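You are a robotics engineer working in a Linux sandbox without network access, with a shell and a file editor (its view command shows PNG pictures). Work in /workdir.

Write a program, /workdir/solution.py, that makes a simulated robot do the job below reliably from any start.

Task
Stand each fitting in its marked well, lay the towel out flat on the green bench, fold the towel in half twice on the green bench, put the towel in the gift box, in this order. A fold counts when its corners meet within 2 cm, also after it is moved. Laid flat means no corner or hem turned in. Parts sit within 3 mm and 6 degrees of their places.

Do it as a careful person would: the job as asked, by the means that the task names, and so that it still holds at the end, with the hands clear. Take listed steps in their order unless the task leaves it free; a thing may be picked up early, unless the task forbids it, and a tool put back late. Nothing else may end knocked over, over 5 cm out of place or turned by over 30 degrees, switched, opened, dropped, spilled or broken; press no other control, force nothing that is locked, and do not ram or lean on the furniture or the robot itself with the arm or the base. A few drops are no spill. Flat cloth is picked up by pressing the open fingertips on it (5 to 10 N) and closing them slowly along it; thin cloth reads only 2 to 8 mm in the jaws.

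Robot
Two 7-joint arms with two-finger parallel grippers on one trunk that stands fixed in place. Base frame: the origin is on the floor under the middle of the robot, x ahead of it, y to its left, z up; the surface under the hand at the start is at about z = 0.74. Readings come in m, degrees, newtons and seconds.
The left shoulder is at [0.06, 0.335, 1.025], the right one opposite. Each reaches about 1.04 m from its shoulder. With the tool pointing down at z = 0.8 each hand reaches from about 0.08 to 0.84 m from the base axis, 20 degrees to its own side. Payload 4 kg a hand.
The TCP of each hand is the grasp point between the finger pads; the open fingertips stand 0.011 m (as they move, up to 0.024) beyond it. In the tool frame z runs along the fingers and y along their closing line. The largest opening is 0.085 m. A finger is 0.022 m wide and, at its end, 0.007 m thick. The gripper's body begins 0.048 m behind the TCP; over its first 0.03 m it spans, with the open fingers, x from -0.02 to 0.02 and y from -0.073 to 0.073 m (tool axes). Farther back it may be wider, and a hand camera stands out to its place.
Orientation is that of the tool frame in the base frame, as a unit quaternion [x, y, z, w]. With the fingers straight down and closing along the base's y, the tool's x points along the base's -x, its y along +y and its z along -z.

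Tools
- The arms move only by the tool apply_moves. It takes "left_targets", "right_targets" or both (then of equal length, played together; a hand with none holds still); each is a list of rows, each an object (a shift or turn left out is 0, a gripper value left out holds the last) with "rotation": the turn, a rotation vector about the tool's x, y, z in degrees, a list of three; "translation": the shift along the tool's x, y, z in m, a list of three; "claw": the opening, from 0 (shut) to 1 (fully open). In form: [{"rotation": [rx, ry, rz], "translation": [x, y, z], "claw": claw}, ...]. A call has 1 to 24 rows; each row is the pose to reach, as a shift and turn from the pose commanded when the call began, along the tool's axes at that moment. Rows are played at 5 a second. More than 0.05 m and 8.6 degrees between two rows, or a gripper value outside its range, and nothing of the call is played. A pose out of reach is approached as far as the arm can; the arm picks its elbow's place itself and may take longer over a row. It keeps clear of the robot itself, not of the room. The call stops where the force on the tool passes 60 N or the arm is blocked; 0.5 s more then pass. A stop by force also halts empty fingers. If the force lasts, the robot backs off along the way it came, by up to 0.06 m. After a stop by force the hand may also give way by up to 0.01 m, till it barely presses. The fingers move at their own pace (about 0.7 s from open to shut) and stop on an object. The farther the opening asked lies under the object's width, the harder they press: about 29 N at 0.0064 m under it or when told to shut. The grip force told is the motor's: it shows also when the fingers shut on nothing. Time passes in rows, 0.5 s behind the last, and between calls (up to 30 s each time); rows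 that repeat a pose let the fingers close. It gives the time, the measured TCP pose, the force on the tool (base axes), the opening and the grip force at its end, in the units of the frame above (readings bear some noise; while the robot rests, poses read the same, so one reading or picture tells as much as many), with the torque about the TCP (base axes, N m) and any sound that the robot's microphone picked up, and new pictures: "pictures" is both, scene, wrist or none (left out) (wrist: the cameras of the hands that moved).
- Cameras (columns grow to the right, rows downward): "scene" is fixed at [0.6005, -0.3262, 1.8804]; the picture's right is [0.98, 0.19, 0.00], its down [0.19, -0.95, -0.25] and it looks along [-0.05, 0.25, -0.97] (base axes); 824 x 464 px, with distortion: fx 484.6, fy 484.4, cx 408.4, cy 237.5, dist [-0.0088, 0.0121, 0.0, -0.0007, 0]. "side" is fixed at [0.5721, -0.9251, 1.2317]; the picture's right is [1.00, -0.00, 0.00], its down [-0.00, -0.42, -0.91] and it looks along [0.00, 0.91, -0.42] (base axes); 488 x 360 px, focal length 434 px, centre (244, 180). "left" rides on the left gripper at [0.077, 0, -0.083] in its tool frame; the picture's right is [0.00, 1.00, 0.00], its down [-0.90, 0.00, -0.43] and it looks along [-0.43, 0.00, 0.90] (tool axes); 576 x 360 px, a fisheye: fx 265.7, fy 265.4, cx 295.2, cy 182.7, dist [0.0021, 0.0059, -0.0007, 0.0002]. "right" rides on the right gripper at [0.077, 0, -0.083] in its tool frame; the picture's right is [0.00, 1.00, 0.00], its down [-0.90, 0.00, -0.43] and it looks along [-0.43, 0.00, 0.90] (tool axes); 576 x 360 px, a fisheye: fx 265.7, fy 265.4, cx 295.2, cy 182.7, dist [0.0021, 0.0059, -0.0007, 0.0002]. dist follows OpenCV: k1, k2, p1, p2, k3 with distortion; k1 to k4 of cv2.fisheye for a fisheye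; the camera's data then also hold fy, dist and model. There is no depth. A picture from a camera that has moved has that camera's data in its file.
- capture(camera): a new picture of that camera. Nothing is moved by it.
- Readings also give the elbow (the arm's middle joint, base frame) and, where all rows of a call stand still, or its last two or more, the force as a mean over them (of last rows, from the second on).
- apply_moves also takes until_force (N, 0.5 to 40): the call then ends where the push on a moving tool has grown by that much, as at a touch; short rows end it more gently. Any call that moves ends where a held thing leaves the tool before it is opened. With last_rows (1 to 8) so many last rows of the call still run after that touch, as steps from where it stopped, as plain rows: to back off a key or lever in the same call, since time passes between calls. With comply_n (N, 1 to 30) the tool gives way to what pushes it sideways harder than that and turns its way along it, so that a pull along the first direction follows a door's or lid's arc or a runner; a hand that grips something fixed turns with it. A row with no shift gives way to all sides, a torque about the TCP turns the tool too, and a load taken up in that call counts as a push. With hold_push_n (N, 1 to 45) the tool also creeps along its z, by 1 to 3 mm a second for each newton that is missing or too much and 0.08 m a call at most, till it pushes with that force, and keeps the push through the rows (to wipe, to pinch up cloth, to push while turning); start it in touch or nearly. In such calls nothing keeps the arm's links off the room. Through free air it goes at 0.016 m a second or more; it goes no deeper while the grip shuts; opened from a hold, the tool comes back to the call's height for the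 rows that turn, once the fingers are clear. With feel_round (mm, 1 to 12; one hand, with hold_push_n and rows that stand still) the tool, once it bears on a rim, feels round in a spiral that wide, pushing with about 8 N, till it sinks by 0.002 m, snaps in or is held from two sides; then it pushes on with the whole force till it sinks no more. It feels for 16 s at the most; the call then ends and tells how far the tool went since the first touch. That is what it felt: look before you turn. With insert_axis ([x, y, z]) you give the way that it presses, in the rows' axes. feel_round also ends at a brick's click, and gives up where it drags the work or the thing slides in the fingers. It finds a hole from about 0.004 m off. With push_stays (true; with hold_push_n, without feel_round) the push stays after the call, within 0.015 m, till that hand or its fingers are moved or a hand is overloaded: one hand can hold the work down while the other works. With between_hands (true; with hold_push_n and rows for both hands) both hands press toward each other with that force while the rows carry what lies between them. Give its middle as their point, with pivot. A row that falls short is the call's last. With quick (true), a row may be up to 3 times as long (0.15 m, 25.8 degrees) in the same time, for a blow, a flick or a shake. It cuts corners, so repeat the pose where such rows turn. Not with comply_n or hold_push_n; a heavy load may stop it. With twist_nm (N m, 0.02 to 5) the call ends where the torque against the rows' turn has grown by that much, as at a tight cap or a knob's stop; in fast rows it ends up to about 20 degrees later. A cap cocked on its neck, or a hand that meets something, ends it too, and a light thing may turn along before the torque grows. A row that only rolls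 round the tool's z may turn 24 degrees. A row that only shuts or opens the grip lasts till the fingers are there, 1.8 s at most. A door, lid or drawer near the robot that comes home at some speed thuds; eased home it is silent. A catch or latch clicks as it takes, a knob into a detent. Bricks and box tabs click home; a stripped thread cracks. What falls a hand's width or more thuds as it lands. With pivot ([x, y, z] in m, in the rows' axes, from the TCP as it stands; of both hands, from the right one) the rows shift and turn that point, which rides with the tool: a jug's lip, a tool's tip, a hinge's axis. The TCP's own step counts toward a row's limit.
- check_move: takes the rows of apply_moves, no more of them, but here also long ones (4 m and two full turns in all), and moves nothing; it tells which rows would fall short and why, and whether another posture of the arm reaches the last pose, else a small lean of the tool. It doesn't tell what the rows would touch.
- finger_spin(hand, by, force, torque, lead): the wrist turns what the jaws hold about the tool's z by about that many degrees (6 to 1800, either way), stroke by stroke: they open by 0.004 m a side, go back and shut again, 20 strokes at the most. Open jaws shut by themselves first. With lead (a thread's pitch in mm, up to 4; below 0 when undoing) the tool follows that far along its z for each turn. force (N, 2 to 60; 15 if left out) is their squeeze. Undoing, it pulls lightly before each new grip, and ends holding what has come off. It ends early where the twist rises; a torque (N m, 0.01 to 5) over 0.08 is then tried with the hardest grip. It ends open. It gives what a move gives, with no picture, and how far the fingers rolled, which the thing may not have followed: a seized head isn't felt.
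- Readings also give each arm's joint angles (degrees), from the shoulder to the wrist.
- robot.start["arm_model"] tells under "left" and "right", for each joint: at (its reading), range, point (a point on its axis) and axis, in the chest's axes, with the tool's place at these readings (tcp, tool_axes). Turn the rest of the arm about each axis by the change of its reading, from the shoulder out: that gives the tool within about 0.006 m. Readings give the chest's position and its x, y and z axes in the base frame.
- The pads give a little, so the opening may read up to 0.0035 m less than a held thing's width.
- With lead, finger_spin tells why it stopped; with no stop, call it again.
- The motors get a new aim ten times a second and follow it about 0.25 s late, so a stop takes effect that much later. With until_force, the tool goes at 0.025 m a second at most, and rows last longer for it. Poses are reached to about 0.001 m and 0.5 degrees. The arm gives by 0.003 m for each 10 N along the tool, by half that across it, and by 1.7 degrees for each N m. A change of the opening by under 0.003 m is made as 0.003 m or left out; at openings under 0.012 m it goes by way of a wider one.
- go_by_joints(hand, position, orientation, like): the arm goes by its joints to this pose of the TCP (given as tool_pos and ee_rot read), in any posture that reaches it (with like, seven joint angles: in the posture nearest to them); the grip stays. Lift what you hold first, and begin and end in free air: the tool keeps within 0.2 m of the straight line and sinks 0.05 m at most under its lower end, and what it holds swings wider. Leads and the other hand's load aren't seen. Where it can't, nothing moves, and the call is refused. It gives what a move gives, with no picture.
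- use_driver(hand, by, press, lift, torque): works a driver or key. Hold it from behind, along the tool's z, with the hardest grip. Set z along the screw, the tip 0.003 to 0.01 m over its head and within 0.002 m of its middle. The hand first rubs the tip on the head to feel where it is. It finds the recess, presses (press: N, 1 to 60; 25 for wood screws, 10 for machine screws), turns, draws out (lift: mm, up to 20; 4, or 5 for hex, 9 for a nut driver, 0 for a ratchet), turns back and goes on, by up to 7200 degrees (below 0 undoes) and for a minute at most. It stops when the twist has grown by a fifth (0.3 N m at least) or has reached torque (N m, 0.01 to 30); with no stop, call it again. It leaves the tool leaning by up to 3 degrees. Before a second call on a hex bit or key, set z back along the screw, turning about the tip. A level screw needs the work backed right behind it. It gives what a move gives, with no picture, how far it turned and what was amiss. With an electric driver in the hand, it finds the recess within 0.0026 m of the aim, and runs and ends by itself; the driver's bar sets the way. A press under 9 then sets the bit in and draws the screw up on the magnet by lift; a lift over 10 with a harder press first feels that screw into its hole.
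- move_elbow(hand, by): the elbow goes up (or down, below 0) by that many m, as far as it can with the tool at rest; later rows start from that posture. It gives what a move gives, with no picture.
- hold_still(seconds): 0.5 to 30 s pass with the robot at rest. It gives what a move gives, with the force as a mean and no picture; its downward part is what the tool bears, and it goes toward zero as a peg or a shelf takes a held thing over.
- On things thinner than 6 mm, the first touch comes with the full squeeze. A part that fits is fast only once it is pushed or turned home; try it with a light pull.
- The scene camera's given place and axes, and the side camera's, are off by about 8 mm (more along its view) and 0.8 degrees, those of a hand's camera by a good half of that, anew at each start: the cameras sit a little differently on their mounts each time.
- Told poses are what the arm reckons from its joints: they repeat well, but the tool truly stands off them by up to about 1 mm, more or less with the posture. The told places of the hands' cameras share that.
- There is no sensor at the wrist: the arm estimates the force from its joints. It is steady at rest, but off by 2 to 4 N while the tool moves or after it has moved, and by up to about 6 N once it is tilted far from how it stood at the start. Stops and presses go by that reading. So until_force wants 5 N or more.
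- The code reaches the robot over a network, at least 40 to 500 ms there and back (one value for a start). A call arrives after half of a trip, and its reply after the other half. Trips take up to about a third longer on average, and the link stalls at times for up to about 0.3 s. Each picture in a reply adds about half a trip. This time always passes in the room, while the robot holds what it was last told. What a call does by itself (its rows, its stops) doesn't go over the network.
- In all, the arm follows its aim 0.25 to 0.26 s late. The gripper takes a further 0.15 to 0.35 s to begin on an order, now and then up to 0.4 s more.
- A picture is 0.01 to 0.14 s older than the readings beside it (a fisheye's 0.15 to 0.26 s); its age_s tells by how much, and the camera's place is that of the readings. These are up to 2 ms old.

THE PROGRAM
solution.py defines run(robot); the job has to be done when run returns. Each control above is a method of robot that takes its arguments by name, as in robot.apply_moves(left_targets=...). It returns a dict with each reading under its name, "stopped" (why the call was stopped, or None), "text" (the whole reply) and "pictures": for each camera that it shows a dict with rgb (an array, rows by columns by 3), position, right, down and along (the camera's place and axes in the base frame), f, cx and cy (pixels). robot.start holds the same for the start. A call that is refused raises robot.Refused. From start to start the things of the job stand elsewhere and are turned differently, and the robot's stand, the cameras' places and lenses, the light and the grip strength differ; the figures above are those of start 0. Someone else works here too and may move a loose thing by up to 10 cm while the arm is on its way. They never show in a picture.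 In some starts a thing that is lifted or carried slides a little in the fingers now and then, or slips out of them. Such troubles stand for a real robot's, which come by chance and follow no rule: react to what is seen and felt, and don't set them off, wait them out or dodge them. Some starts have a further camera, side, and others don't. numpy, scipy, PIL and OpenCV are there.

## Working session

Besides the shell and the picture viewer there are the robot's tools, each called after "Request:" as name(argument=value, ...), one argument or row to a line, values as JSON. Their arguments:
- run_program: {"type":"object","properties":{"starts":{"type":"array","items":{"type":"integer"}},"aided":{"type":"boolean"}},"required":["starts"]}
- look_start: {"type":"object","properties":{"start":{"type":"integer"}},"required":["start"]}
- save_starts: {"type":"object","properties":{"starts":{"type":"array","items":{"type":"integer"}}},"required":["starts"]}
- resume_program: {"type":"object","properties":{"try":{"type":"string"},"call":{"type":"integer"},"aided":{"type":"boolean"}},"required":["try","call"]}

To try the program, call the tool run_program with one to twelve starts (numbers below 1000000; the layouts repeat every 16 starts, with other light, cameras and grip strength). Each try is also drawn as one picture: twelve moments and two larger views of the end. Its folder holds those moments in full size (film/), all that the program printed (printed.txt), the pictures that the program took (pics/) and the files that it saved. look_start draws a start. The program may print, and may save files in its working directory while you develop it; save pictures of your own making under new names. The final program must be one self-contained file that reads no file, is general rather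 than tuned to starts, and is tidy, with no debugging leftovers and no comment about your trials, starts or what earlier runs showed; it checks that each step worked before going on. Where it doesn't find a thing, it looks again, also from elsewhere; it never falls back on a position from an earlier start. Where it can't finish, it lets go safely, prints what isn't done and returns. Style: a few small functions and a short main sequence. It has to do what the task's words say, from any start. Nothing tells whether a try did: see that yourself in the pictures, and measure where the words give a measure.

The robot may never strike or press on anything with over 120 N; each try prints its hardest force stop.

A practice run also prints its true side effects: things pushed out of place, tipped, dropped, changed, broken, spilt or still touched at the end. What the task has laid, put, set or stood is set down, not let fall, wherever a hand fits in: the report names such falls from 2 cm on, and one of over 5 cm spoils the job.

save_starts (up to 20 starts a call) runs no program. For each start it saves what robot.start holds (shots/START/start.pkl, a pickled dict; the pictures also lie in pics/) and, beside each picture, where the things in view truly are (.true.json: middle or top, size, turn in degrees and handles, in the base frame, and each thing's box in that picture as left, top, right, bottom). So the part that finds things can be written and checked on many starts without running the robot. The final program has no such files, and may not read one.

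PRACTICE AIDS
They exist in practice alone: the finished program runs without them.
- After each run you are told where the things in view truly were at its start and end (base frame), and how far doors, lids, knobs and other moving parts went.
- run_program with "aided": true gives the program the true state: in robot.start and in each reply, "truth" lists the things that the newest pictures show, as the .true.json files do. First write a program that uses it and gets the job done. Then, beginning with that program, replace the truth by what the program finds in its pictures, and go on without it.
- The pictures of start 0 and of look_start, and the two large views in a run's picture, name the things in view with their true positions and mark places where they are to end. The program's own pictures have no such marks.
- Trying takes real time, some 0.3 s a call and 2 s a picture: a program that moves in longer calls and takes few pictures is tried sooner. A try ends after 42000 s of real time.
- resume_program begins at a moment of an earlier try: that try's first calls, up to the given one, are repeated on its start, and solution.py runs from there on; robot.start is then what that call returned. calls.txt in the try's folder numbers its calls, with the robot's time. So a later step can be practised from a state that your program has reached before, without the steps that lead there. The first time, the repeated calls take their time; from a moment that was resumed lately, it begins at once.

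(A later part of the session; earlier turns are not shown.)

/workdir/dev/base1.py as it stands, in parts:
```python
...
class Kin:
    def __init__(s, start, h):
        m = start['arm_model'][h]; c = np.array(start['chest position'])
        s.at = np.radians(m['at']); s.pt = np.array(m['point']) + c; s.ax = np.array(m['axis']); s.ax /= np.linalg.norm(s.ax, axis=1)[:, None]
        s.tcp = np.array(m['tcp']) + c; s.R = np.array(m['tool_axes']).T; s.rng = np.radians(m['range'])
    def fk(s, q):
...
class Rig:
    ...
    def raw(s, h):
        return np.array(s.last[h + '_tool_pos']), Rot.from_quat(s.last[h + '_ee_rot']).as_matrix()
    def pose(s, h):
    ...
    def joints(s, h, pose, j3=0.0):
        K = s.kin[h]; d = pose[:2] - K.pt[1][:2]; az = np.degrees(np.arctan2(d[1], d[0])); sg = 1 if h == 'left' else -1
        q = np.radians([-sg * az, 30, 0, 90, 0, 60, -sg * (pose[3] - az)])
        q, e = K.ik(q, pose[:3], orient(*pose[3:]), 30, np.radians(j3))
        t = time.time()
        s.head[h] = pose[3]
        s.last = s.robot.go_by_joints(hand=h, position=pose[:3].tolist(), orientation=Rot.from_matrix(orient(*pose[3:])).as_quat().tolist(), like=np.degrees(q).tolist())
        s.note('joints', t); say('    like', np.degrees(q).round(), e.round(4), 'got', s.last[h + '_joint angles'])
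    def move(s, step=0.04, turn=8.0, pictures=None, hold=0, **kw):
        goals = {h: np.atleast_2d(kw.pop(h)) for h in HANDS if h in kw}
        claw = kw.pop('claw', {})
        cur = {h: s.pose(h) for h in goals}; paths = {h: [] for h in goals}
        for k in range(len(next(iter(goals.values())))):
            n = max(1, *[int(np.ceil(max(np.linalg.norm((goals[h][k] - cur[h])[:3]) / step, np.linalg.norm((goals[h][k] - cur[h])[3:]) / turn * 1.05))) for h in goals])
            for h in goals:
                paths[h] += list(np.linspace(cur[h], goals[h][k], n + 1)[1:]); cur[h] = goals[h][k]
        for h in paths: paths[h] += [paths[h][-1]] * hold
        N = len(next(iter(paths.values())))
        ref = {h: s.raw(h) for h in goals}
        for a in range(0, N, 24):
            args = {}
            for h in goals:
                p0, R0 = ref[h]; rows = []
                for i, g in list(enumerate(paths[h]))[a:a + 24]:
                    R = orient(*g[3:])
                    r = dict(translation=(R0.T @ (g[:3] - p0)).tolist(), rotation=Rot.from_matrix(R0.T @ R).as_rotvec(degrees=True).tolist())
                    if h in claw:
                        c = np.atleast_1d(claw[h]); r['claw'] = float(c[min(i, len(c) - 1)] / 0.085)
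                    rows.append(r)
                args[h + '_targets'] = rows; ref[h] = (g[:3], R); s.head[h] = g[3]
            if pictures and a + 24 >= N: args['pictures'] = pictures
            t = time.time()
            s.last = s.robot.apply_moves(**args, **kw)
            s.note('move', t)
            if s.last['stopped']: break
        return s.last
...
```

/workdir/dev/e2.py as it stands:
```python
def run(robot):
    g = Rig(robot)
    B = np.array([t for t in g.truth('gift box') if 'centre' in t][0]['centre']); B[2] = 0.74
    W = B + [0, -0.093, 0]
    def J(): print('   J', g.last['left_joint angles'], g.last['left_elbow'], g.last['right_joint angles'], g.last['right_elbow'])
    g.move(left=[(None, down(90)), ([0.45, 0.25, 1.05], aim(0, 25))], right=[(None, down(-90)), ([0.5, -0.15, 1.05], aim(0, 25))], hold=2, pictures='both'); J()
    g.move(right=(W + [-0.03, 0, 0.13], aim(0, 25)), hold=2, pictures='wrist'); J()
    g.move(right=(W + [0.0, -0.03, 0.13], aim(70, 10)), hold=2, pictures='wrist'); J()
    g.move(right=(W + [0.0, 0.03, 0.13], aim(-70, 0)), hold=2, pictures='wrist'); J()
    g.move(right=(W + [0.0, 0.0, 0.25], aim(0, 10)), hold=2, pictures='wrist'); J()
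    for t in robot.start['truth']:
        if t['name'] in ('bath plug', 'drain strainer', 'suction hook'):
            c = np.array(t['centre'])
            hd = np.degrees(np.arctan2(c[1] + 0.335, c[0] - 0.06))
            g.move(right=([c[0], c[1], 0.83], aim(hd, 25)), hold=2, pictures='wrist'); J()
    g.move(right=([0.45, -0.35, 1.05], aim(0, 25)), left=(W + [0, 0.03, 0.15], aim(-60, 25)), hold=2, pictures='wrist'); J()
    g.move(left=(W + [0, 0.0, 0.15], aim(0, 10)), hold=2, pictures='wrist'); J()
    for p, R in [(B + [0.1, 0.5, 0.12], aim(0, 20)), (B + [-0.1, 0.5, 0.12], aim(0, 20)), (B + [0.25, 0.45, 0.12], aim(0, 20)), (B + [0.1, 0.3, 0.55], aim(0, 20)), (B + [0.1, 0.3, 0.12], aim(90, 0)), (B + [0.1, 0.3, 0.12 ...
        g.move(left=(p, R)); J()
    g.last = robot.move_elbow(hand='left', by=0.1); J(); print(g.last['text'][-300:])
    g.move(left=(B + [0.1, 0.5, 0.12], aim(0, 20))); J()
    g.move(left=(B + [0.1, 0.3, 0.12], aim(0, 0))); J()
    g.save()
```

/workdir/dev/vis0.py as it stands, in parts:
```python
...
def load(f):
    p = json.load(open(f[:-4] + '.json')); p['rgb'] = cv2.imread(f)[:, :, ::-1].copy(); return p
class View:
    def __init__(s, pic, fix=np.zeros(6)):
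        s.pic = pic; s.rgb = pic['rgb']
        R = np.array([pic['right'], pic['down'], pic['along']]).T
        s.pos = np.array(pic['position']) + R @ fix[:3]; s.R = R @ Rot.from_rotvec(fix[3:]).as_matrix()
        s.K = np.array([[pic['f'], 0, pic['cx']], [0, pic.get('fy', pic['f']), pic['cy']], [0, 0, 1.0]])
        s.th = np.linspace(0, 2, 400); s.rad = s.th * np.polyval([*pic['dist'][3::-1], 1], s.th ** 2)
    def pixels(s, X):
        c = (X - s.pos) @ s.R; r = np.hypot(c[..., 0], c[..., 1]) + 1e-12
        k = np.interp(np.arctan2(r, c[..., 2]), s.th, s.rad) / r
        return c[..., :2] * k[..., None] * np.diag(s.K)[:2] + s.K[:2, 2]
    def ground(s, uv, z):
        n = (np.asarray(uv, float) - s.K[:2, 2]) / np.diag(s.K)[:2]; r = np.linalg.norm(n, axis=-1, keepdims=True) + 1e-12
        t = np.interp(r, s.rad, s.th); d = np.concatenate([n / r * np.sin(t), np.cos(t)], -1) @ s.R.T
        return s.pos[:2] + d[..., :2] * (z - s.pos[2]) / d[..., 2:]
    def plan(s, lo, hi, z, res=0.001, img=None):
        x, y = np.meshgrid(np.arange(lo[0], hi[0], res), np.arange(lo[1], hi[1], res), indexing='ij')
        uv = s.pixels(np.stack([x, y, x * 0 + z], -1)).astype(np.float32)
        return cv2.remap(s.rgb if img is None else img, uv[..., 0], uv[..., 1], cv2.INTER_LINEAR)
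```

View /tmp/a.png

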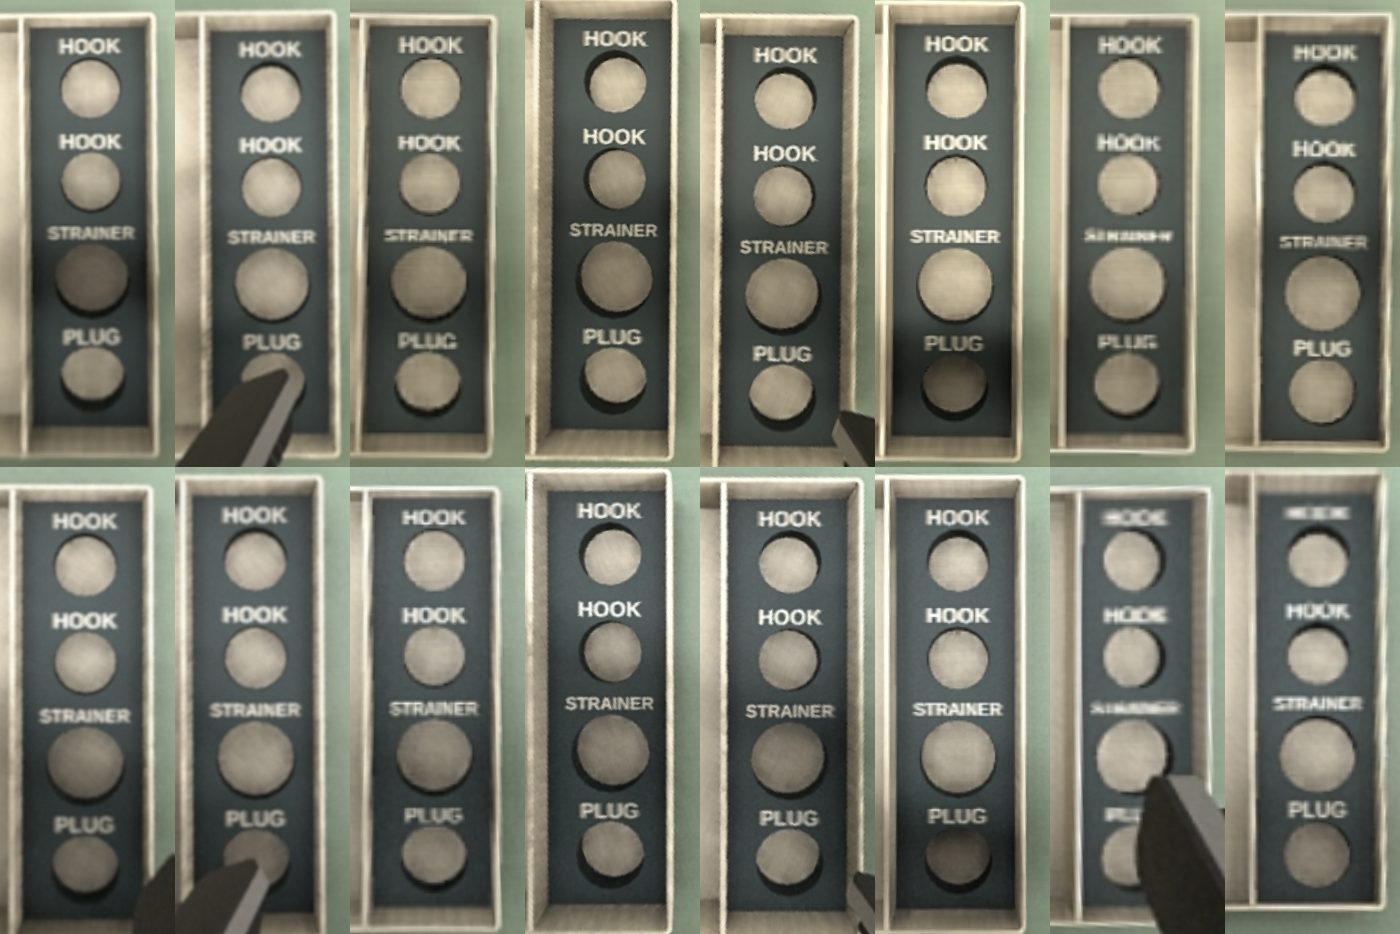

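```bash
cd /workdir; cat > /tmp/t.py <<'EOF'
import sys; sys.path.insert(0,'/workdir/dev')
from vis0 import *
from scipy.ndimage import map_coordinates, gaussian_filter
WX=np.array([-0.091,-0.028,0.030,0.086]); WR=np.array([0.020,0.023,0.0185,0.0185])
def template(res=0.002):
    x,y=np.meshgrid(np.arange(-0.118,0.119,res),np.arange(-0.03,0.031,res),indexing='ij')
    return sum((np.hypot(x-a,y)<r-0.001) for a,r in zip(WX,WR)).astype(np.float32)
def coarse(v,c):
    lo=np.array(c)-[0.16,0.07]
    im=np.log(v.plan(lo,lo+[0.32,0.14],0.749,0.002)[...,0].astype(np.float32)+10)
    m=cv2.matchTemplate(im,template(),cv2.TM_CCOEFF_NORMED); i=np.unravel_index(m.argmax(),m.shape)
    return lo+np.array(i)*0.002+[0.118,0.03],m.max()
def rim(v,c,r):
    a=np.linspace(0,2*np.pi,36,endpoint=False); d=np.c_[np.cos(a),np.sin(a)]; rr=np.arange(r-0.008,r+0.004,0.0002)
    X=c+d[:,None]*rr[None,:,None]; uv=v.pixels(np.dstack([X,X[...,0]*0+0.749]))
    g=map_coordinates(gaussian_filter(v.rgb[...,0].astype(float),0.6),[uv[...,1],uv[...,0]],order=3)
    dg=np.gradient(g,axis=1); k=dg.argmin(1); e=uv[np.arange(36),k]
    return e[(k>0)&(k<len(rr)-1)&~((e[:,1]>215)&(abs(e[:,0]-295)>75))&(e[:,1]<335)&(e[:,1]>3)]
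for st,B in ((7,(0.495,-0.095)),(14,(0.495,-0.195)),(2,(0.345,-0.195)),(5,(0.345,-0.195))):
    fs=sorted(glob.glob(f'/workdir/runs/003_start{st}/pics/*_right.png')); fl=sorted(glob.glob(f'/workdir/runs/003_start{st}/pics/*_left.png'))
    obs=[]
    for f in fs[:6]+fl[-2:]+fl[:1]:
        p=load(f); v=View(p); c,sc=coarse(v,(B[0],B[1]-0.093))
        if sc>0.6: obs.append((int('left' in f),p,[rim(v,c+[a,0],r) for a,r in zip(WX,WR)]))
        print('%.2f'%sc,end=' ')
    def res(x,split=False):
        out=[]
        for h,p,rims in obs:
            v=View(p,x[6*h:6*h+6]); o=[]
            for i,e in enumerate(rims):
                c=x[12+2*i:14+2*i]
                o.append(np.maximum(*[np.linalg.norm(v.ground(e,z)-c,axis=1) for z in(0.744,x[24])])-x[20+i])
            out.append(np.concatenate(o))
        if split: return out
        return np.concatenate(out+[x[:12]*np.tile([.05]*3+[.03]*3,2)])
    x0=np.r_[np.zeros(12),np.c_[WX+B[0],[B[1]-0.093]*4].ravel(),WR,0.754]
    r=least_squares(res,x0,loss='soft_l1',f_scale=0.0003,x_scale=0.001); x=r.x
    print(st,'\n cams',x[:12]*1000,'\n wells',(x[12:20].reshape(4,2)-B).T*1000,x[20:]*1000,np.array([np.median(abs(o)) for o in res(x,True)])*1000)
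EOF
python3 /tmp/t.py
```

```text
0.73 0.70 0.52 0.65 0.64 0.66 0.57 0.48 0.33 7 
 cams [ 4.6448  0.7855  1.1327 -3.1537  4.8728 -8.1482  0.     -0.     -0.     -0.      0.      0.    ] 
 wells [[-93.2491 -33.1042  27.0065  85.1478]
 [-94.1544 -94.1926 -94.1996 -94.231 ]] [ 19.7273  22.7949  18.3002  18.3212 754.4464] [0.1335 0.1747 0.1608 0.1233 0.2012]
0.68 0.54 0.49 0.61 0.61 0.63 0.57 0.53 0.38 14 
 cams [ 2.4213 -1.9821  1.6211 -1.3875  1.5715 -7.6199  0.     -0.     -0.      0.      0.      0.    ] 
 wells [[-93.1443 -33.035   27.0012  84.9946]
 [-94.2409 -93.8913 -93.4977 -93.0535]] [ 19.6541  22.7315  18.2653  18.2497 753.9004] [0.1632 0.1003 0.1321 0.1684]
0.18 0.65 0.59 0.59 0.65 0.68 0.61 0.56 0.46 2 
 cams [-5.231  -0.4484 -2.0947 -0.2808  3.8601 -2.5848  0.5749 -2.9583 -2.807  -3.8438  7.0644 -1.6211] 
 wells [[-92.4225 -32.2719  27.4156  85.1137]
 [-94.6585 -94.6107 -94.3942 -94.2821]] [ 19.7908  22.8084  18.2028  18.2548 753.9699] [0.1767 0.1183 0.1579 0.1013]
0.11 0.52 0.53 0.52 0.52 0.59 0.58 0.58 0.29 5 
 cams [0. 0. 0. 0. 0. 0. 0. 0. 0. 0. 0. 0.] 
 wells [[-91. -28.  30.  86.]
 [-93. -93. -93. -93.]] [ 20.   23.   18.5  18.5 754. ] []
```

```bash
cd /workdir; cat > dev/p1_core.py <<'EOF'
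"""Pack the gift box: fittings into their wells, then the towel laid flat, folded twice and put in.

A pose is an array (x, y, z, heading, tilt, roll): the TCP, the direction of the hand's camera side,
the lean of the fingers toward that side, and their lean along the closing line (m and degrees).
"""
import cv2
import numpy as np
from scipy import ndimage
from scipy.optimize import least_squares
from scipy.spatial.transform import Rotation

HANDS = ("left", "right")
OPEN = 0.085
FINGERTIP = 0.023
CAMERA = np.array([0.077, 0.0, -0.083])
BENCH_Z = 0.74


class Failed(Exception):
    """A step can't be finished."""


# ---------------------------------------------------------------- geometry

def norm(v):
    return np.linalg.norm(v, axis=-1)


def unit(v):
    return np.asarray(v, float) / norm(v)


def along(degrees):
    return np.stack([np.cos(np.radians(degrees)), np.sin(np.radians(degrees))], -1)


def bearing(v):
    return np.degrees(np.arctan2(v[1], v[0]))


def wrap(degrees, period=360):
    return (degrees + period / 2) % period - period / 2


def axes_of(pose):
    turn = Rotation.from_euler("ZYX", [pose[3], -pose[4], pose[5]], degrees=True)
    return turn.as_matrix() * [1, -1, -1]


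def pose_at(xy, z, heading=0.0, tilt=0.0, roll=0.0, point=(0, 0, FINGERTIP)):
    """The pose that brings a point of the tool, by default the fingertips, to a place."""
    pose = np.array([xy[0], xy[1], z, heading, tilt, roll], float)
    pose[:3] -= axes_of(pose) @ point
    return pose


def shifted(pose, xy=(0, 0), z=0.0):
    return pose + np.array([xy[0], xy[1], z, 0, 0, 0])


def fill_in(tracks, step, turn=8.0):
    """Even steps through the poses of one or two hands (hand, pose, 6), without the first pose."""
    parts = []
    for a, b in zip(tracks.swapaxes(0, 1), tracks.swapaxes(0, 1)[1:]):
        count = max(norm((b - a)[:, :3]).max() / step, np.abs(b - a)[:, 3:].sum(1).max() / turn, 1)
        parts.extend(np.linspace(a, b, int(np.ceil(count)) + 1)[1:])
    return np.array(parts).swapaxes(0, 1)


# ---------------------------------------------------------------- arms

class Arm:
    """Kinematics of one arm, to foresee its joint limits and its distance from the walls."""

    def __init__(self, start, hand):
        model, chest = start["arm_model"][hand], np.array(start["chest position"])
        self.side = 1 if hand == "left" else -1
        self.at, self.limits = np.radians(model["at"]), np.radians(model["range"])
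        self.points, self.axes = np.array(model["point"]) + chest, np.array(model["axis"])
        self.tcp, self.tool = np.array(model["tcp"]) + chest, np.array(model["tool_axes"]).T
        self.walls = np.array([9.0, 9.0])

    def azimuth(self, xy):
        return bearing(np.asarray(xy)[:2] - self.points[1, :2])

    def forward(self, q):
        turn, shift, points, axes = np.eye(3), np.zeros(3), [], []
        own_turns = Rotation.from_rotvec(self.axes * (q - self.at)[:, None]).as_matrix()
        for point, axis, own in zip(self.points, self.axes, own_turns):
            points.append(turn @ point + shift)
            axes.append(turn @ axis)
            turn, shift = turn @ own, shift + turn @ (point - own @ point)
        return turn @ self.tcp + shift, turn @ self.tool, np.array(points), np.array(axes)

    def solve(self, q, pose, elbow=None):
        """Joints for a pose by the least motion from q, or with the elbow's swivel given."""
        goal = axes_of(pose)
        for _ in range(30):
            tcp, tool, points, axes = self.forward(q)
            miss = np.r_[pose[:3] - tcp, Rotation.from_matrix(goal @ tool.T).as_rotvec()]
            jacobian = np.vstack([np.cross(axes, tcp - points).T, axes.T])
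            if elbow is not None:
                miss = np.r_[miss, 0.2 * (elbow - q[2])]
                jacobian = np.vstack([jacobian, 0.2 * np.eye(7)[2]])
            if norm(miss) < 0.002:
                return q
            step = jacobian.T @ np.linalg.solve(jacobian @ jacobian.T + 1e-4 * np.eye(len(miss)), miss)
            q = q + step * min(1, 0.4 / np.abs(step).max())
        return None

    def posture(self, pose):
        """Joints for a pose with the elbow up and a little inward."""
        azimuth = self.azimuth(pose)
        seed = np.radians([-self.side * azimuth, 30, 0, 90, 0, 60, self.side * (azimuth - pose[3])])
        return self.solve(seed, pose, elbow=0.1 + 0.1 * self.side)

    def slack(self, q):
        """The room left to joint limits and walls, in m (a degree counts as 4 mm)."""
        if q is None:
            return -1.0
        tcp, tool, points, _ = self.forward(q)
        joints = min((q - self.limits[:, 0]).min(), (self.limits[:, 1] - q).min(), q[3] - 0.25)
        hand = tcp + np.array([CAMERA, (0, 0.035, -0.06), (0, -0.035, -0.06)]) @ tool.T
        links = (self.walls - points[3:, :2]).min() - 0.06
        return min(np.degrees(joints) * 0.004, links, (self.walls - hand[:, :2]).min() - 0.045)

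    def rehearse(self, poses, q=None):
        """The least slack on the way through some poses, and the joints at the end."""
        q = self.posture(poses[0]) if q is None else q
        least = self.slack(q)
        for pose in fill_in(np.array([[poses[0], *poses]]), 0.06, 15)[0]:
            if q is None or least < -0.05:
                return min(least, -0.05), None
            q = self.solve(q, pose)
            least = min(least, self.slack(q))
        return least, q

    def first_fit(self, ways, enough=0.02):
        """The first of some lists of poses that leaves enough slack, else the one that leaves most."""
        tried = []
        for way in ways:
            tried.append((self.rehearse(way)[0], way))
            if tried[-1][0] >= enough:
                break
        return max(tried, key=lambda entry: entry[0])


class Rig:
    """The robot, moved by poses in the base frame."""

    def __init__(self, robot):
        self.robot, self.reply = robot, robot.start
        self.arms = {hand: Arm(robot.start, hand) for hand in HANDS}
        self.heading = {"left": -180.0, "right": 180.0}
        self.camera_fix = {hand: np.zeros(6) for hand in HANDS}

    def pose(self, hand):
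        turn = Rotation.from_quat(self.reply[hand + "_ee_rot"]).as_matrix() * [1, -1, -1]
        heading, tilt, roll = Rotation.from_matrix(turn).as_euler("ZYX", degrees=True)
        self.heading[hand] += wrap(heading - self.heading[hand])
        return np.r_[self.reply[hand + "_tool_pos"], self.heading[hand], -tilt, roll]

    def tip(self, hand):
        pose = self.pose(hand)
        return pose[:3] + axes_of(pose)[:, 2] * FINGERTIP

    def width(self, hand):
        return self.reply[hand + "_width"]

    def joints(self, hand):
        return np.radians(self.reply[hand + "_joint angles"])

    def move(self, ways, grip=None, step=0.04, rest=0, **options):
        """Takes each hand through its poses, with one opening or one per row; tells why it stopped."""
        origins = {hand: self.pose(hand) for hand in ways}
        tracks = fill_in(np.array([np.vstack([origins[hand], ways[hand]]) for hand in ways]), step)
        tracks = np.concatenate([tracks] + [tracks[:, -1:]] * rest, 1)
        for first in range(0, tracks.shape[1], 24):
            targets = {}
            for hand, track in zip(ways, tracks):
                origin = track[first - 1] if first else origins[hand]
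                rows = [self.row(origin, pose) for pose in track[first:first + 24]]
                if grip is not None:
                    openings = np.atleast_1d(grip)
                    for index, row in enumerate(rows, first):
                        row["claw"] = float(openings[min(index, len(openings) - 1)] / OPEN)
                targets[hand + "_targets"] = rows
                self.heading[hand] = track[first + len(rows) // 2, 3]
            self.reply = self.robot.apply_moves(**targets, **options)
            if self.reply["stopped"]:
                break
        return self.reply["stopped"]

    @staticmethod
    def row(origin, pose):
        back = axes_of(origin).T
        return {"translation": (back @ (pose - origin)[:3]).tolist(),
                "rotation": Rotation.from_matrix(back @ axes_of(pose)).as_rotvec(degrees=True).tolist()}

    def stay(self, hands, grip=None, rows=1, **options):
        return self.move({hand: self.pose(hand) for hand in hands}, grip, rest=rows - 1, **options)

    def lift(self, hands, by, grip=None, step=0.03):
        return self.move({hand: shifted(self.pose(hand), z=by) for hand in hands}, grip, step)

    def travel(self, hand, goal, then=(), grip=None):
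        """Takes an empty hand to a pose, arriving in a posture that suits the poses that follow."""
        arm, here = self.arms[hand], self.pose(hand)
        slack, q = arm.rehearse([here, goal], self.joints(hand))
        if slack > 0.005:
            self.move({hand: goal}, grip)
            if abs(q[2]) < 0.6 and arm.rehearse([goal, *then], q)[0] > 0.015:
                return
            stations = [goal]
        else:
            if grip is not None and abs(grip - self.width(hand)) > 0.004:
                self.stay([hand], grip)
            stations = fill_in(np.array([[here, goal]]), 0.25, 70)[0]
        for pose in stations:
            q = arm.posture(pose)
            if arm.slack(q) > 0:
                self.set_posture(hand, pose, q)
        if norm(self.pose(hand)[:3] - goal[:3]) > 0.004:
            self.move({hand: goal})

    def set_posture(self, hand, pose, q):
        try:
            self.reply = self.robot.go_by_joints(
                hand=hand, position=pose[:3].tolist(), like=np.degrees(q).tolist(),
                orientation=Rotation.from_matrix(axes_of(pose)).as_quat().tolist())
            self.heading[hand] = pose[3]
        except self.robot.Refused:
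            self.move({hand: pose})

    def park(self, hand):
        goal = pose_at((0.45, 0.33 if hand == "left" else -0.36), 1.03, 0, 20)
        if norm(self.pose(hand) - goal) > 2 or norm(self.pose(hand)[:3] - goal[:3]) > 0.02:
            self.travel(hand, goal, grip=OPEN)

    def look(self, hand):
        """A picture from a hand's camera, once the hand has come to rest."""
        self.stay([hand], pictures="wrist")
        return View(self.reply["pictures"][hand], self.camera_fix[hand], self.pose(hand))

    def look_at(self, hand, xy, distance, turn=0.0, tilts=(25, 15, 35, 5, 45, -5, 55, -15)):
        """Brings a hand's camera to face a place on the bench and takes a picture."""
        arm = self.arms[hand]
        focus = CAMERA + distance * np.array([-0.37, 0, 0.93])
        ways = ([pose_at(xy, BENCH_Z, arm.azimuth(xy) + turn + extra, tilt, point=focus)]
                for extra in (0, -35, 35) for tilt in tilts)
        self.travel(hand, arm.first_fit(ways)[1][0], grip=OPEN)
        return self.look(hand)


# ---------------------------------------------------------------- pictures

class View:
    """A picture from a hand's fisheye camera, with a correction of the camera's told place."""

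    def __init__(self, picture, fix, pose):
        self.picture, self.pose, self.rgb = picture, pose, picture["rgb"].astype(np.float32)
        told = np.array([picture["right"], picture["down"], picture["along"]]).T
        self.position = picture["position"] + told @ fix[:3]
        self.axes = told @ Rotation.from_rotvec(fix[3:]).as_matrix()
        self.focal = np.array([picture["f"], picture["fy"]])
        self.centre = np.array([picture["cx"], picture["cy"]])
        self.angles = np.linspace(0, 2, 400)
        self.radii = self.angles * np.polyval([*picture["dist"][::-1], 1], self.angles ** 2)

    def pixels(self, xy, z):
        seen = (np.concatenate([xy, np.full_like(xy[..., :1], z)], -1) - self.position) @ self.axes
        off = norm(seen[..., :2]) + 1e-9
        radius = np.interp(np.arctan2(off, seen[..., 2]), self.angles, self.radii)
        return seen[..., :2] * (radius / off)[..., None] * self.focal + self.centre

    def ground(self, pixels, z):
        flat = (pixels - self.centre) / self.focal
        off = norm(flat)[..., None] + 1e-9
        angle = np.interp(off, self.radii, self.angles)
        rays = np.concatenate([flat / off * np.sin(angle), np.cos(angle)], -1) @ self.axes.T
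        return self.position[:2] + rays[..., :2] * (z - self.position[2]) / rays[..., 2:]

    def colours(self, xy, z):
        where = self.pixels(xy, z).astype(np.float32)
        return cv2.remap(self.rgb, where[..., 0], where[..., 1], cv2.INTER_LINEAR)

    def sees(self, xy, z):
        """Which places are in the picture and not behind the open fingers."""
        off = self.pixels(xy, z) - self.centre
        size = np.array(self.rgb.shape[1::-1])
        inside = (np.abs(off + self.centre - size / 2) < size / 2 - 3).all(-1) & (norm(off / self.focal) < 1.02)
        tool = axes_of(self.pose)
        eye = (self.position - self.pose[:3]) @ tool
        rays = (np.concatenate([xy, np.full_like(xy[..., :1], z)], -1) - self.position) @ tool
        front = eye + rays * ((eye[0] - 0.013) / np.maximum(-rays[..., :1], 1e-6))
        side, depth = np.abs(front[..., 1]), front[..., 2]
        hidden = (depth < 0.017) & (side > 0.027) & (side < 0.07 - np.minimum(depth, 0)) | (depth < -0.042)
        return inside & ~hidden


class Grid:
    """A raster of places seen from above: rows run along x, columns along y."""

    def __init__(self, low, high, cell):
        self.low, self.cell = np.array(low, float), cell
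        self.xy = np.stack(np.meshgrid(*[np.arange(a, b, cell) for a, b in zip(low, high)], indexing="ij"), -1)

    def place(self, index):
        return self.low + np.asarray(index) * self.cell


def largest(mask):
    labels, count = ndimage.label(mask)
    return labels == 1 + np.argmax(np.bincount(labels.ravel())[1:]) if count else mask


def tints(rgb):
    """Greenness, warmth (red over blue) and brightness, on log scales."""
    red, green, blue = np.moveaxis(np.log(cv2.GaussianBlur(rgb, (0, 0), 0.8) + 8), -1, 0)
    return green - (0.7 * red + 0.3 * blue), red - blue, green


def edge_ring(view, centre, radius, z, signal, inward, outward):
    """Pixels where a signal falls most steeply on rays that cross a circle."""
    rays, steps = along(np.arange(0, 360, 7.5)), np.arange(radius - inward, radius + outward, 0.0002)
    places = centre + rays[:, None] * steps[None, :, None]
    slope = ndimage.gaussian_filter1d(signal(view.colours(places, z)), 3.5, axis=1, order=1)
    steepest = slope.argmin(1)
    found = places[np.arange(len(rays)), steepest][(steepest > 2) & (steepest < len(steps) - 3)]
    return view.pixels(found, z)
EOF
cat > dev/p2_box.py <<'EOF'


# ---------------------------------------------------------------- bench and box

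WELL_X = np.array([-0.093, -0.033, 0.027, 0.085])
WELL_Y = -0.094
WELL_RADII = np.array([0.0198, 0.0228, 0.0183, 0.0183])
WELL_KINDS = ("plug", "strainer", "hook", "hook")
FLOOR_Z, INSERT_Z, RIM_Z = BENCH_Z + 0.004, BENCH_Z + 0.014, BENCH_Z + 0.035
BOX_HALF = np.array([0.125, 0.131])
COMPARTMENT = np.array([0.0, 0.0375])


def on_box(box, xy):
    """Places given in the frame of a box (x, y, yaw), in the base frame."""
    return box[:2] + np.asarray(xy) @ along(np.array([box[2], box[2] + 90]))


def in_box(box, xy, margin=0.0):
    own = (xy - box[:2]) @ along(np.array([box[2], box[2] + 90])).T
    return (np.abs(own) < BOX_HALF + margin).all(-1)


def wells_of(box):
    return on_box(box, np.c_[WELL_X, np.full(4, WELL_Y)])


def find_bench(views):
    """The low and high corner of the green top."""
    grid = Grid((0.05, -0.7), (1.15, 0.8), 0.004)
    green = np.zeros(grid.xy.shape[:2], bool)
    for view in views:
        green |= (tints(view.colours(grid.xy, BENCH_Z))[0] > 0.07) & view.sees(grid.xy, BENCH_Z)
    top = largest(ndimage.binary_opening(green, iterations=2))
    if top.sum() * grid.cell ** 2 < 0.2:
        raise Failed("the green bench isn't in sight")
    spans = [np.flatnonzero(top.sum(1 - axis) * grid.cell > 0.1)[[0, -1]] for axis in (0, 1)]
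    return grid.place(np.transpose(spans))


def find_box(view, bench):
    """The box (x, y, yaw) by its light floor, dark insert and wells, or None."""
    cell = 0.002
    x, y = np.moveaxis(Grid((-0.118, -0.124), (0.119, 0.125), cell).xy, -1, 0)
    pattern = (y > -0.059).astype(np.float32)
    for well_x, radius in zip(WELL_X, WELL_RADII):
        pattern[np.hypot(x - well_x, y - WELL_Y) < radius - 0.001] = 0.8
        pattern[(np.abs(x - well_x - radius - 0.007) < 0.004) & (np.abs(y - WELL_Y) < 0.02)] = 0.4
    pattern -= ndimage.gaussian_filter(pattern, 12)
    own, best = Grid((-0.38, -0.55), (0.38, 0.55), cell), (0.3, None)
    for yaw in np.arange(-24, 25, 3):
        frame = np.r_[bench.mean(0), yaw]
        places = on_box(frame, own.xy)
        light = np.log(view.colours(places, INSERT_Z)[..., 0] + 10)
        light = (light - cv2.GaussianBlur(light, (0, 0), 12)) * view.sees(places, INSERT_Z)
        match = cv2.matchTemplate(light + 0.02 * (np.indices(light.shape).sum(0) % 2).astype(np.float32),
                                  pattern, cv2.TM_CCOEFF_NORMED)
        if match.max() > best[0]:
            corner = own.place(np.unravel_index(match.argmax(), match.shape))
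            best = match.max(), np.r_[on_box(frame, corner + (0.118, 0.124)), yaw]
    return best[1]


def well_rim(view, centre, index):
    """Pixels round the light floor that shows in a well."""
    pixels = edge_ring(view, centre, WELL_RADII[index], FLOOR_Z + 0.005, lambda rgb: rgb[..., 0], 0.008, 0.005)
    return pixels[view.sees(view.ground(pixels, INSERT_Z), INSERT_Z)]


def rim_misfit(view, pixels, centre, index):
    return np.maximum(*[norm(view.ground(pixels, z) - centre) for z in (FLOOR_Z, INSERT_Z)]) - WELL_RADII[index]


def calibrate(rig, bench, box):
    """Corrects both hand cameras by looking at the wells from several sides; gives the box."""
    sightings = []
    for hand, turns in (("left", (45, -45)), ("right", (-80, 0, 80))):
        for turn in turns:
            view = rig.look_at(hand, wells_of(box).mean(0), 0.22, turn)
            seen = find_box(view, bench)
            if seen is not None:
                sightings.append((hand, view, [well_rim(view, c, i) for i, c in enumerate(wells_of(seen))]))
        if hand == "left":
            rig.park(hand)

    def misfit(guess):
        parts = [guess[:12] * 0.05]
        for hand, view, rims in sightings:
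            view = View(view.picture, guess[:12].reshape(2, 6)[HANDS.index(hand)], view.pose)
            parts += [rim_misfit(view, rims[i], c, i) for i, c in enumerate(wells_of(guess[12:]))]
        return np.concatenate(parts)

    fit = least_squares(misfit, np.r_[np.zeros(12), box], loss="soft_l1", f_scale=0.0003, x_scale="jac")
    if len(sightings) < 5 or np.percentile(np.abs(fit.fun), 85) > 0.001:
        return None
    rig.camera_fix = dict(zip(HANDS, fit.x[:12].reshape(2, 6)))
    return fit.x[12:]


def survey(rig):
    """Finds the bench and the box and calibrates the cameras."""
    rig.move({"left": pose_at((0.5, 0.22), 1.06, 0, 25), "right": pose_at((0.5, -0.18), 1.06, 0, 25)}, OPEN)
    views = [View(rig.robot.start["pictures"][hand], np.zeros(6), pose) for hand, pose in rig.first_poses.items()]
    bench = find_bench(views + [rig.look(hand) for hand in HANDS])
    for arm in rig.arms.values():
        arm.walls = bench[1]
    for spot in ((0.3, 0.3), (0.3, 0.5), (0.6, 0.3), (0.3, 0.7)):
        box = find_box(rig.look_at("right", bench[0] + spot * (bench[1] - bench[0]), 0.38), bench)
        if box is not None:
            rig.park("right")
            box = calibrate(rig, bench, box)
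        if box is not None:
            return bench, box
    raise Failed("the gift box isn't found")
EOF
sed -i 's/^        self.camera_fix = {hand: np.zeros(6) for hand in HANDS}/&\n        self.first_poses = {hand: self.pose(hand) for hand in HANDS}/' dev/p1_core.py
cat > dev/off.py <<'EOF'
import json, glob, pickle, sys, os, time
for f in sorted(glob.glob('/workdir/dev/p[0-9]_*.py')): exec(compile(open(f).read(), f, 'exec'))
np.set_printoptions(precision=4, suppress=True, linewidth=200)
def load(f, fix=np.zeros(6)):
    p = json.load(open(f[:-4] + '.json')); p['rgb'] = cv2.imread(f)[:, :, ::-1].copy(); p['position'] = np.array(p['position'])
    Rc = np.array([p['right'], p['down'], p['along']]).T
    s, c = np.sin(np.radians(25.45)), np.cos(np.radians(25.45))
    M = np.array([[0, 1, 0], [-c, 0, -s], [-s, 0, c]]).T
    R = Rc @ M.T; a = Rotation.from_matrix(R * [1, -1, -1]).as_euler('ZYX', degrees=True)
    return View(p, fix, np.r_[p['position'] - R @ CAMERA, a[0], -a[1], a[2]])
def truth(st):
    T = {}
    for c in ('scene', 'left', 'right', 'side'):
        try: ts = json.load(open(f'/workdir/shots/{st%16}/pics/000_{c}.true.json'))['things']
        except FileNotFoundError: continue
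        for t in ts:
            k = t['name'] + ('_top' if 'top' in t else ''); p = tuple(t.get('centre', t.get('top'))[:2])
            if p not in T.setdefault(k, []): T[k].append(p)
    return {k: np.array(v) for k, v in T.items()}
def up(img): return np.ascontiguousarray(np.clip(img, 0, 255).astype(np.uint8)[::-1, ::-1, ::-1])
EOF
cat > /tmp/t.py <<'EOF'
exec(open('/workdir/dev/off.py').read())
for st in range(16):
    T=truth(st); vs=[load(f'/workdir/shots/{st}/pics/000_{h}.png') for h in HANDS]
    try: b=find_bench(vs)
    except Failed as e: print(st,e); b=T['green bench_top']+[[-.3,-.465],[.3,.465]]
    t=time.time(); box=find_box(vs[1],b)
    print(st,((b-T['green bench_top']-[[-.3,-.465],[.3,.465]])*1000).round().ravel(), box is not None and box-np.r_[T['gift box'][0],0], '%.2f'%(time.time()-t))
ims=[]
for f in ['003_start7/pics/003_right','003_start5/pics/003_right','003_start2/pics/003_left','003_start14/pics/003_right']:
    v=load(f'/workdir/runs/{f}.png'); g=Grid((0.15,-0.5),(1.0,0.6),0.003); c=v.colours(g.xy,0.75); a,b,l=tints(c); s=v.sees(g.xy,0.75)
    ims.append(np.hstack([up(c*(0.5+0.5*s[...,None]))]+[up(np.dstack([x]*3)) for x in(128+a*500,128+b*200,(l-3)*100)]))
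cv2.imwrite('/tmp/a.png',np.vstack(ims))
EOF
python3 /tmp/t.py
```

```text
0 [-15. -21.  -3.   5.] [-0.003  0.001  0.   ] 1.42
1 [  7. -11.  11.  19.] [0.057 0.001 0.   ] 1.52
2 [ 49. -15. 197. 303.] [0.123 0.005 0.   ] 1.34
3 [ 41. -13.   9.   1.] [0.125 0.005 0.   ] 1.40
4 [-11.  -7.  13.  11.] [0.005 0.003 0.   ] 1.77
5 [113. -15. 185.   7.] [ 0.171 -0.179  0.   ] 1.80
6 [-13. -43.  71.  11.] [0.001 0.003 0.   ] 1.33
7 [ -5. -19.   7.   7.] [-0.003 -0.003  0.   ] 1.32
8 [109. -19.  13.   7.] [ 0.127 -0.007  0.   ] 1.28
9 [ -7. -17.  17.  17.] [-0.003  0.001  0.   ] 1.31
10 [-11. -23.  17.  15.] [0.055 0.005 0.   ] 1.28
11 [ -5. -13.  15.  13.] [-0.003  0.005  0.   ] 1.32
12 [ 19. -19.  15.   7.] [ 0.057 -0.001  0.   ] 1.27
13 [ 9. -5. 13.  5.] [-0.001  0.007  0.   ] 1.28
14 [ -9. -23.  31.  15.] [-0.001 -0.001  0.   ] 1.26
15 [ 67. -13.  15.   5.] [-0.001 -0.001  0.   ] 1.26
```

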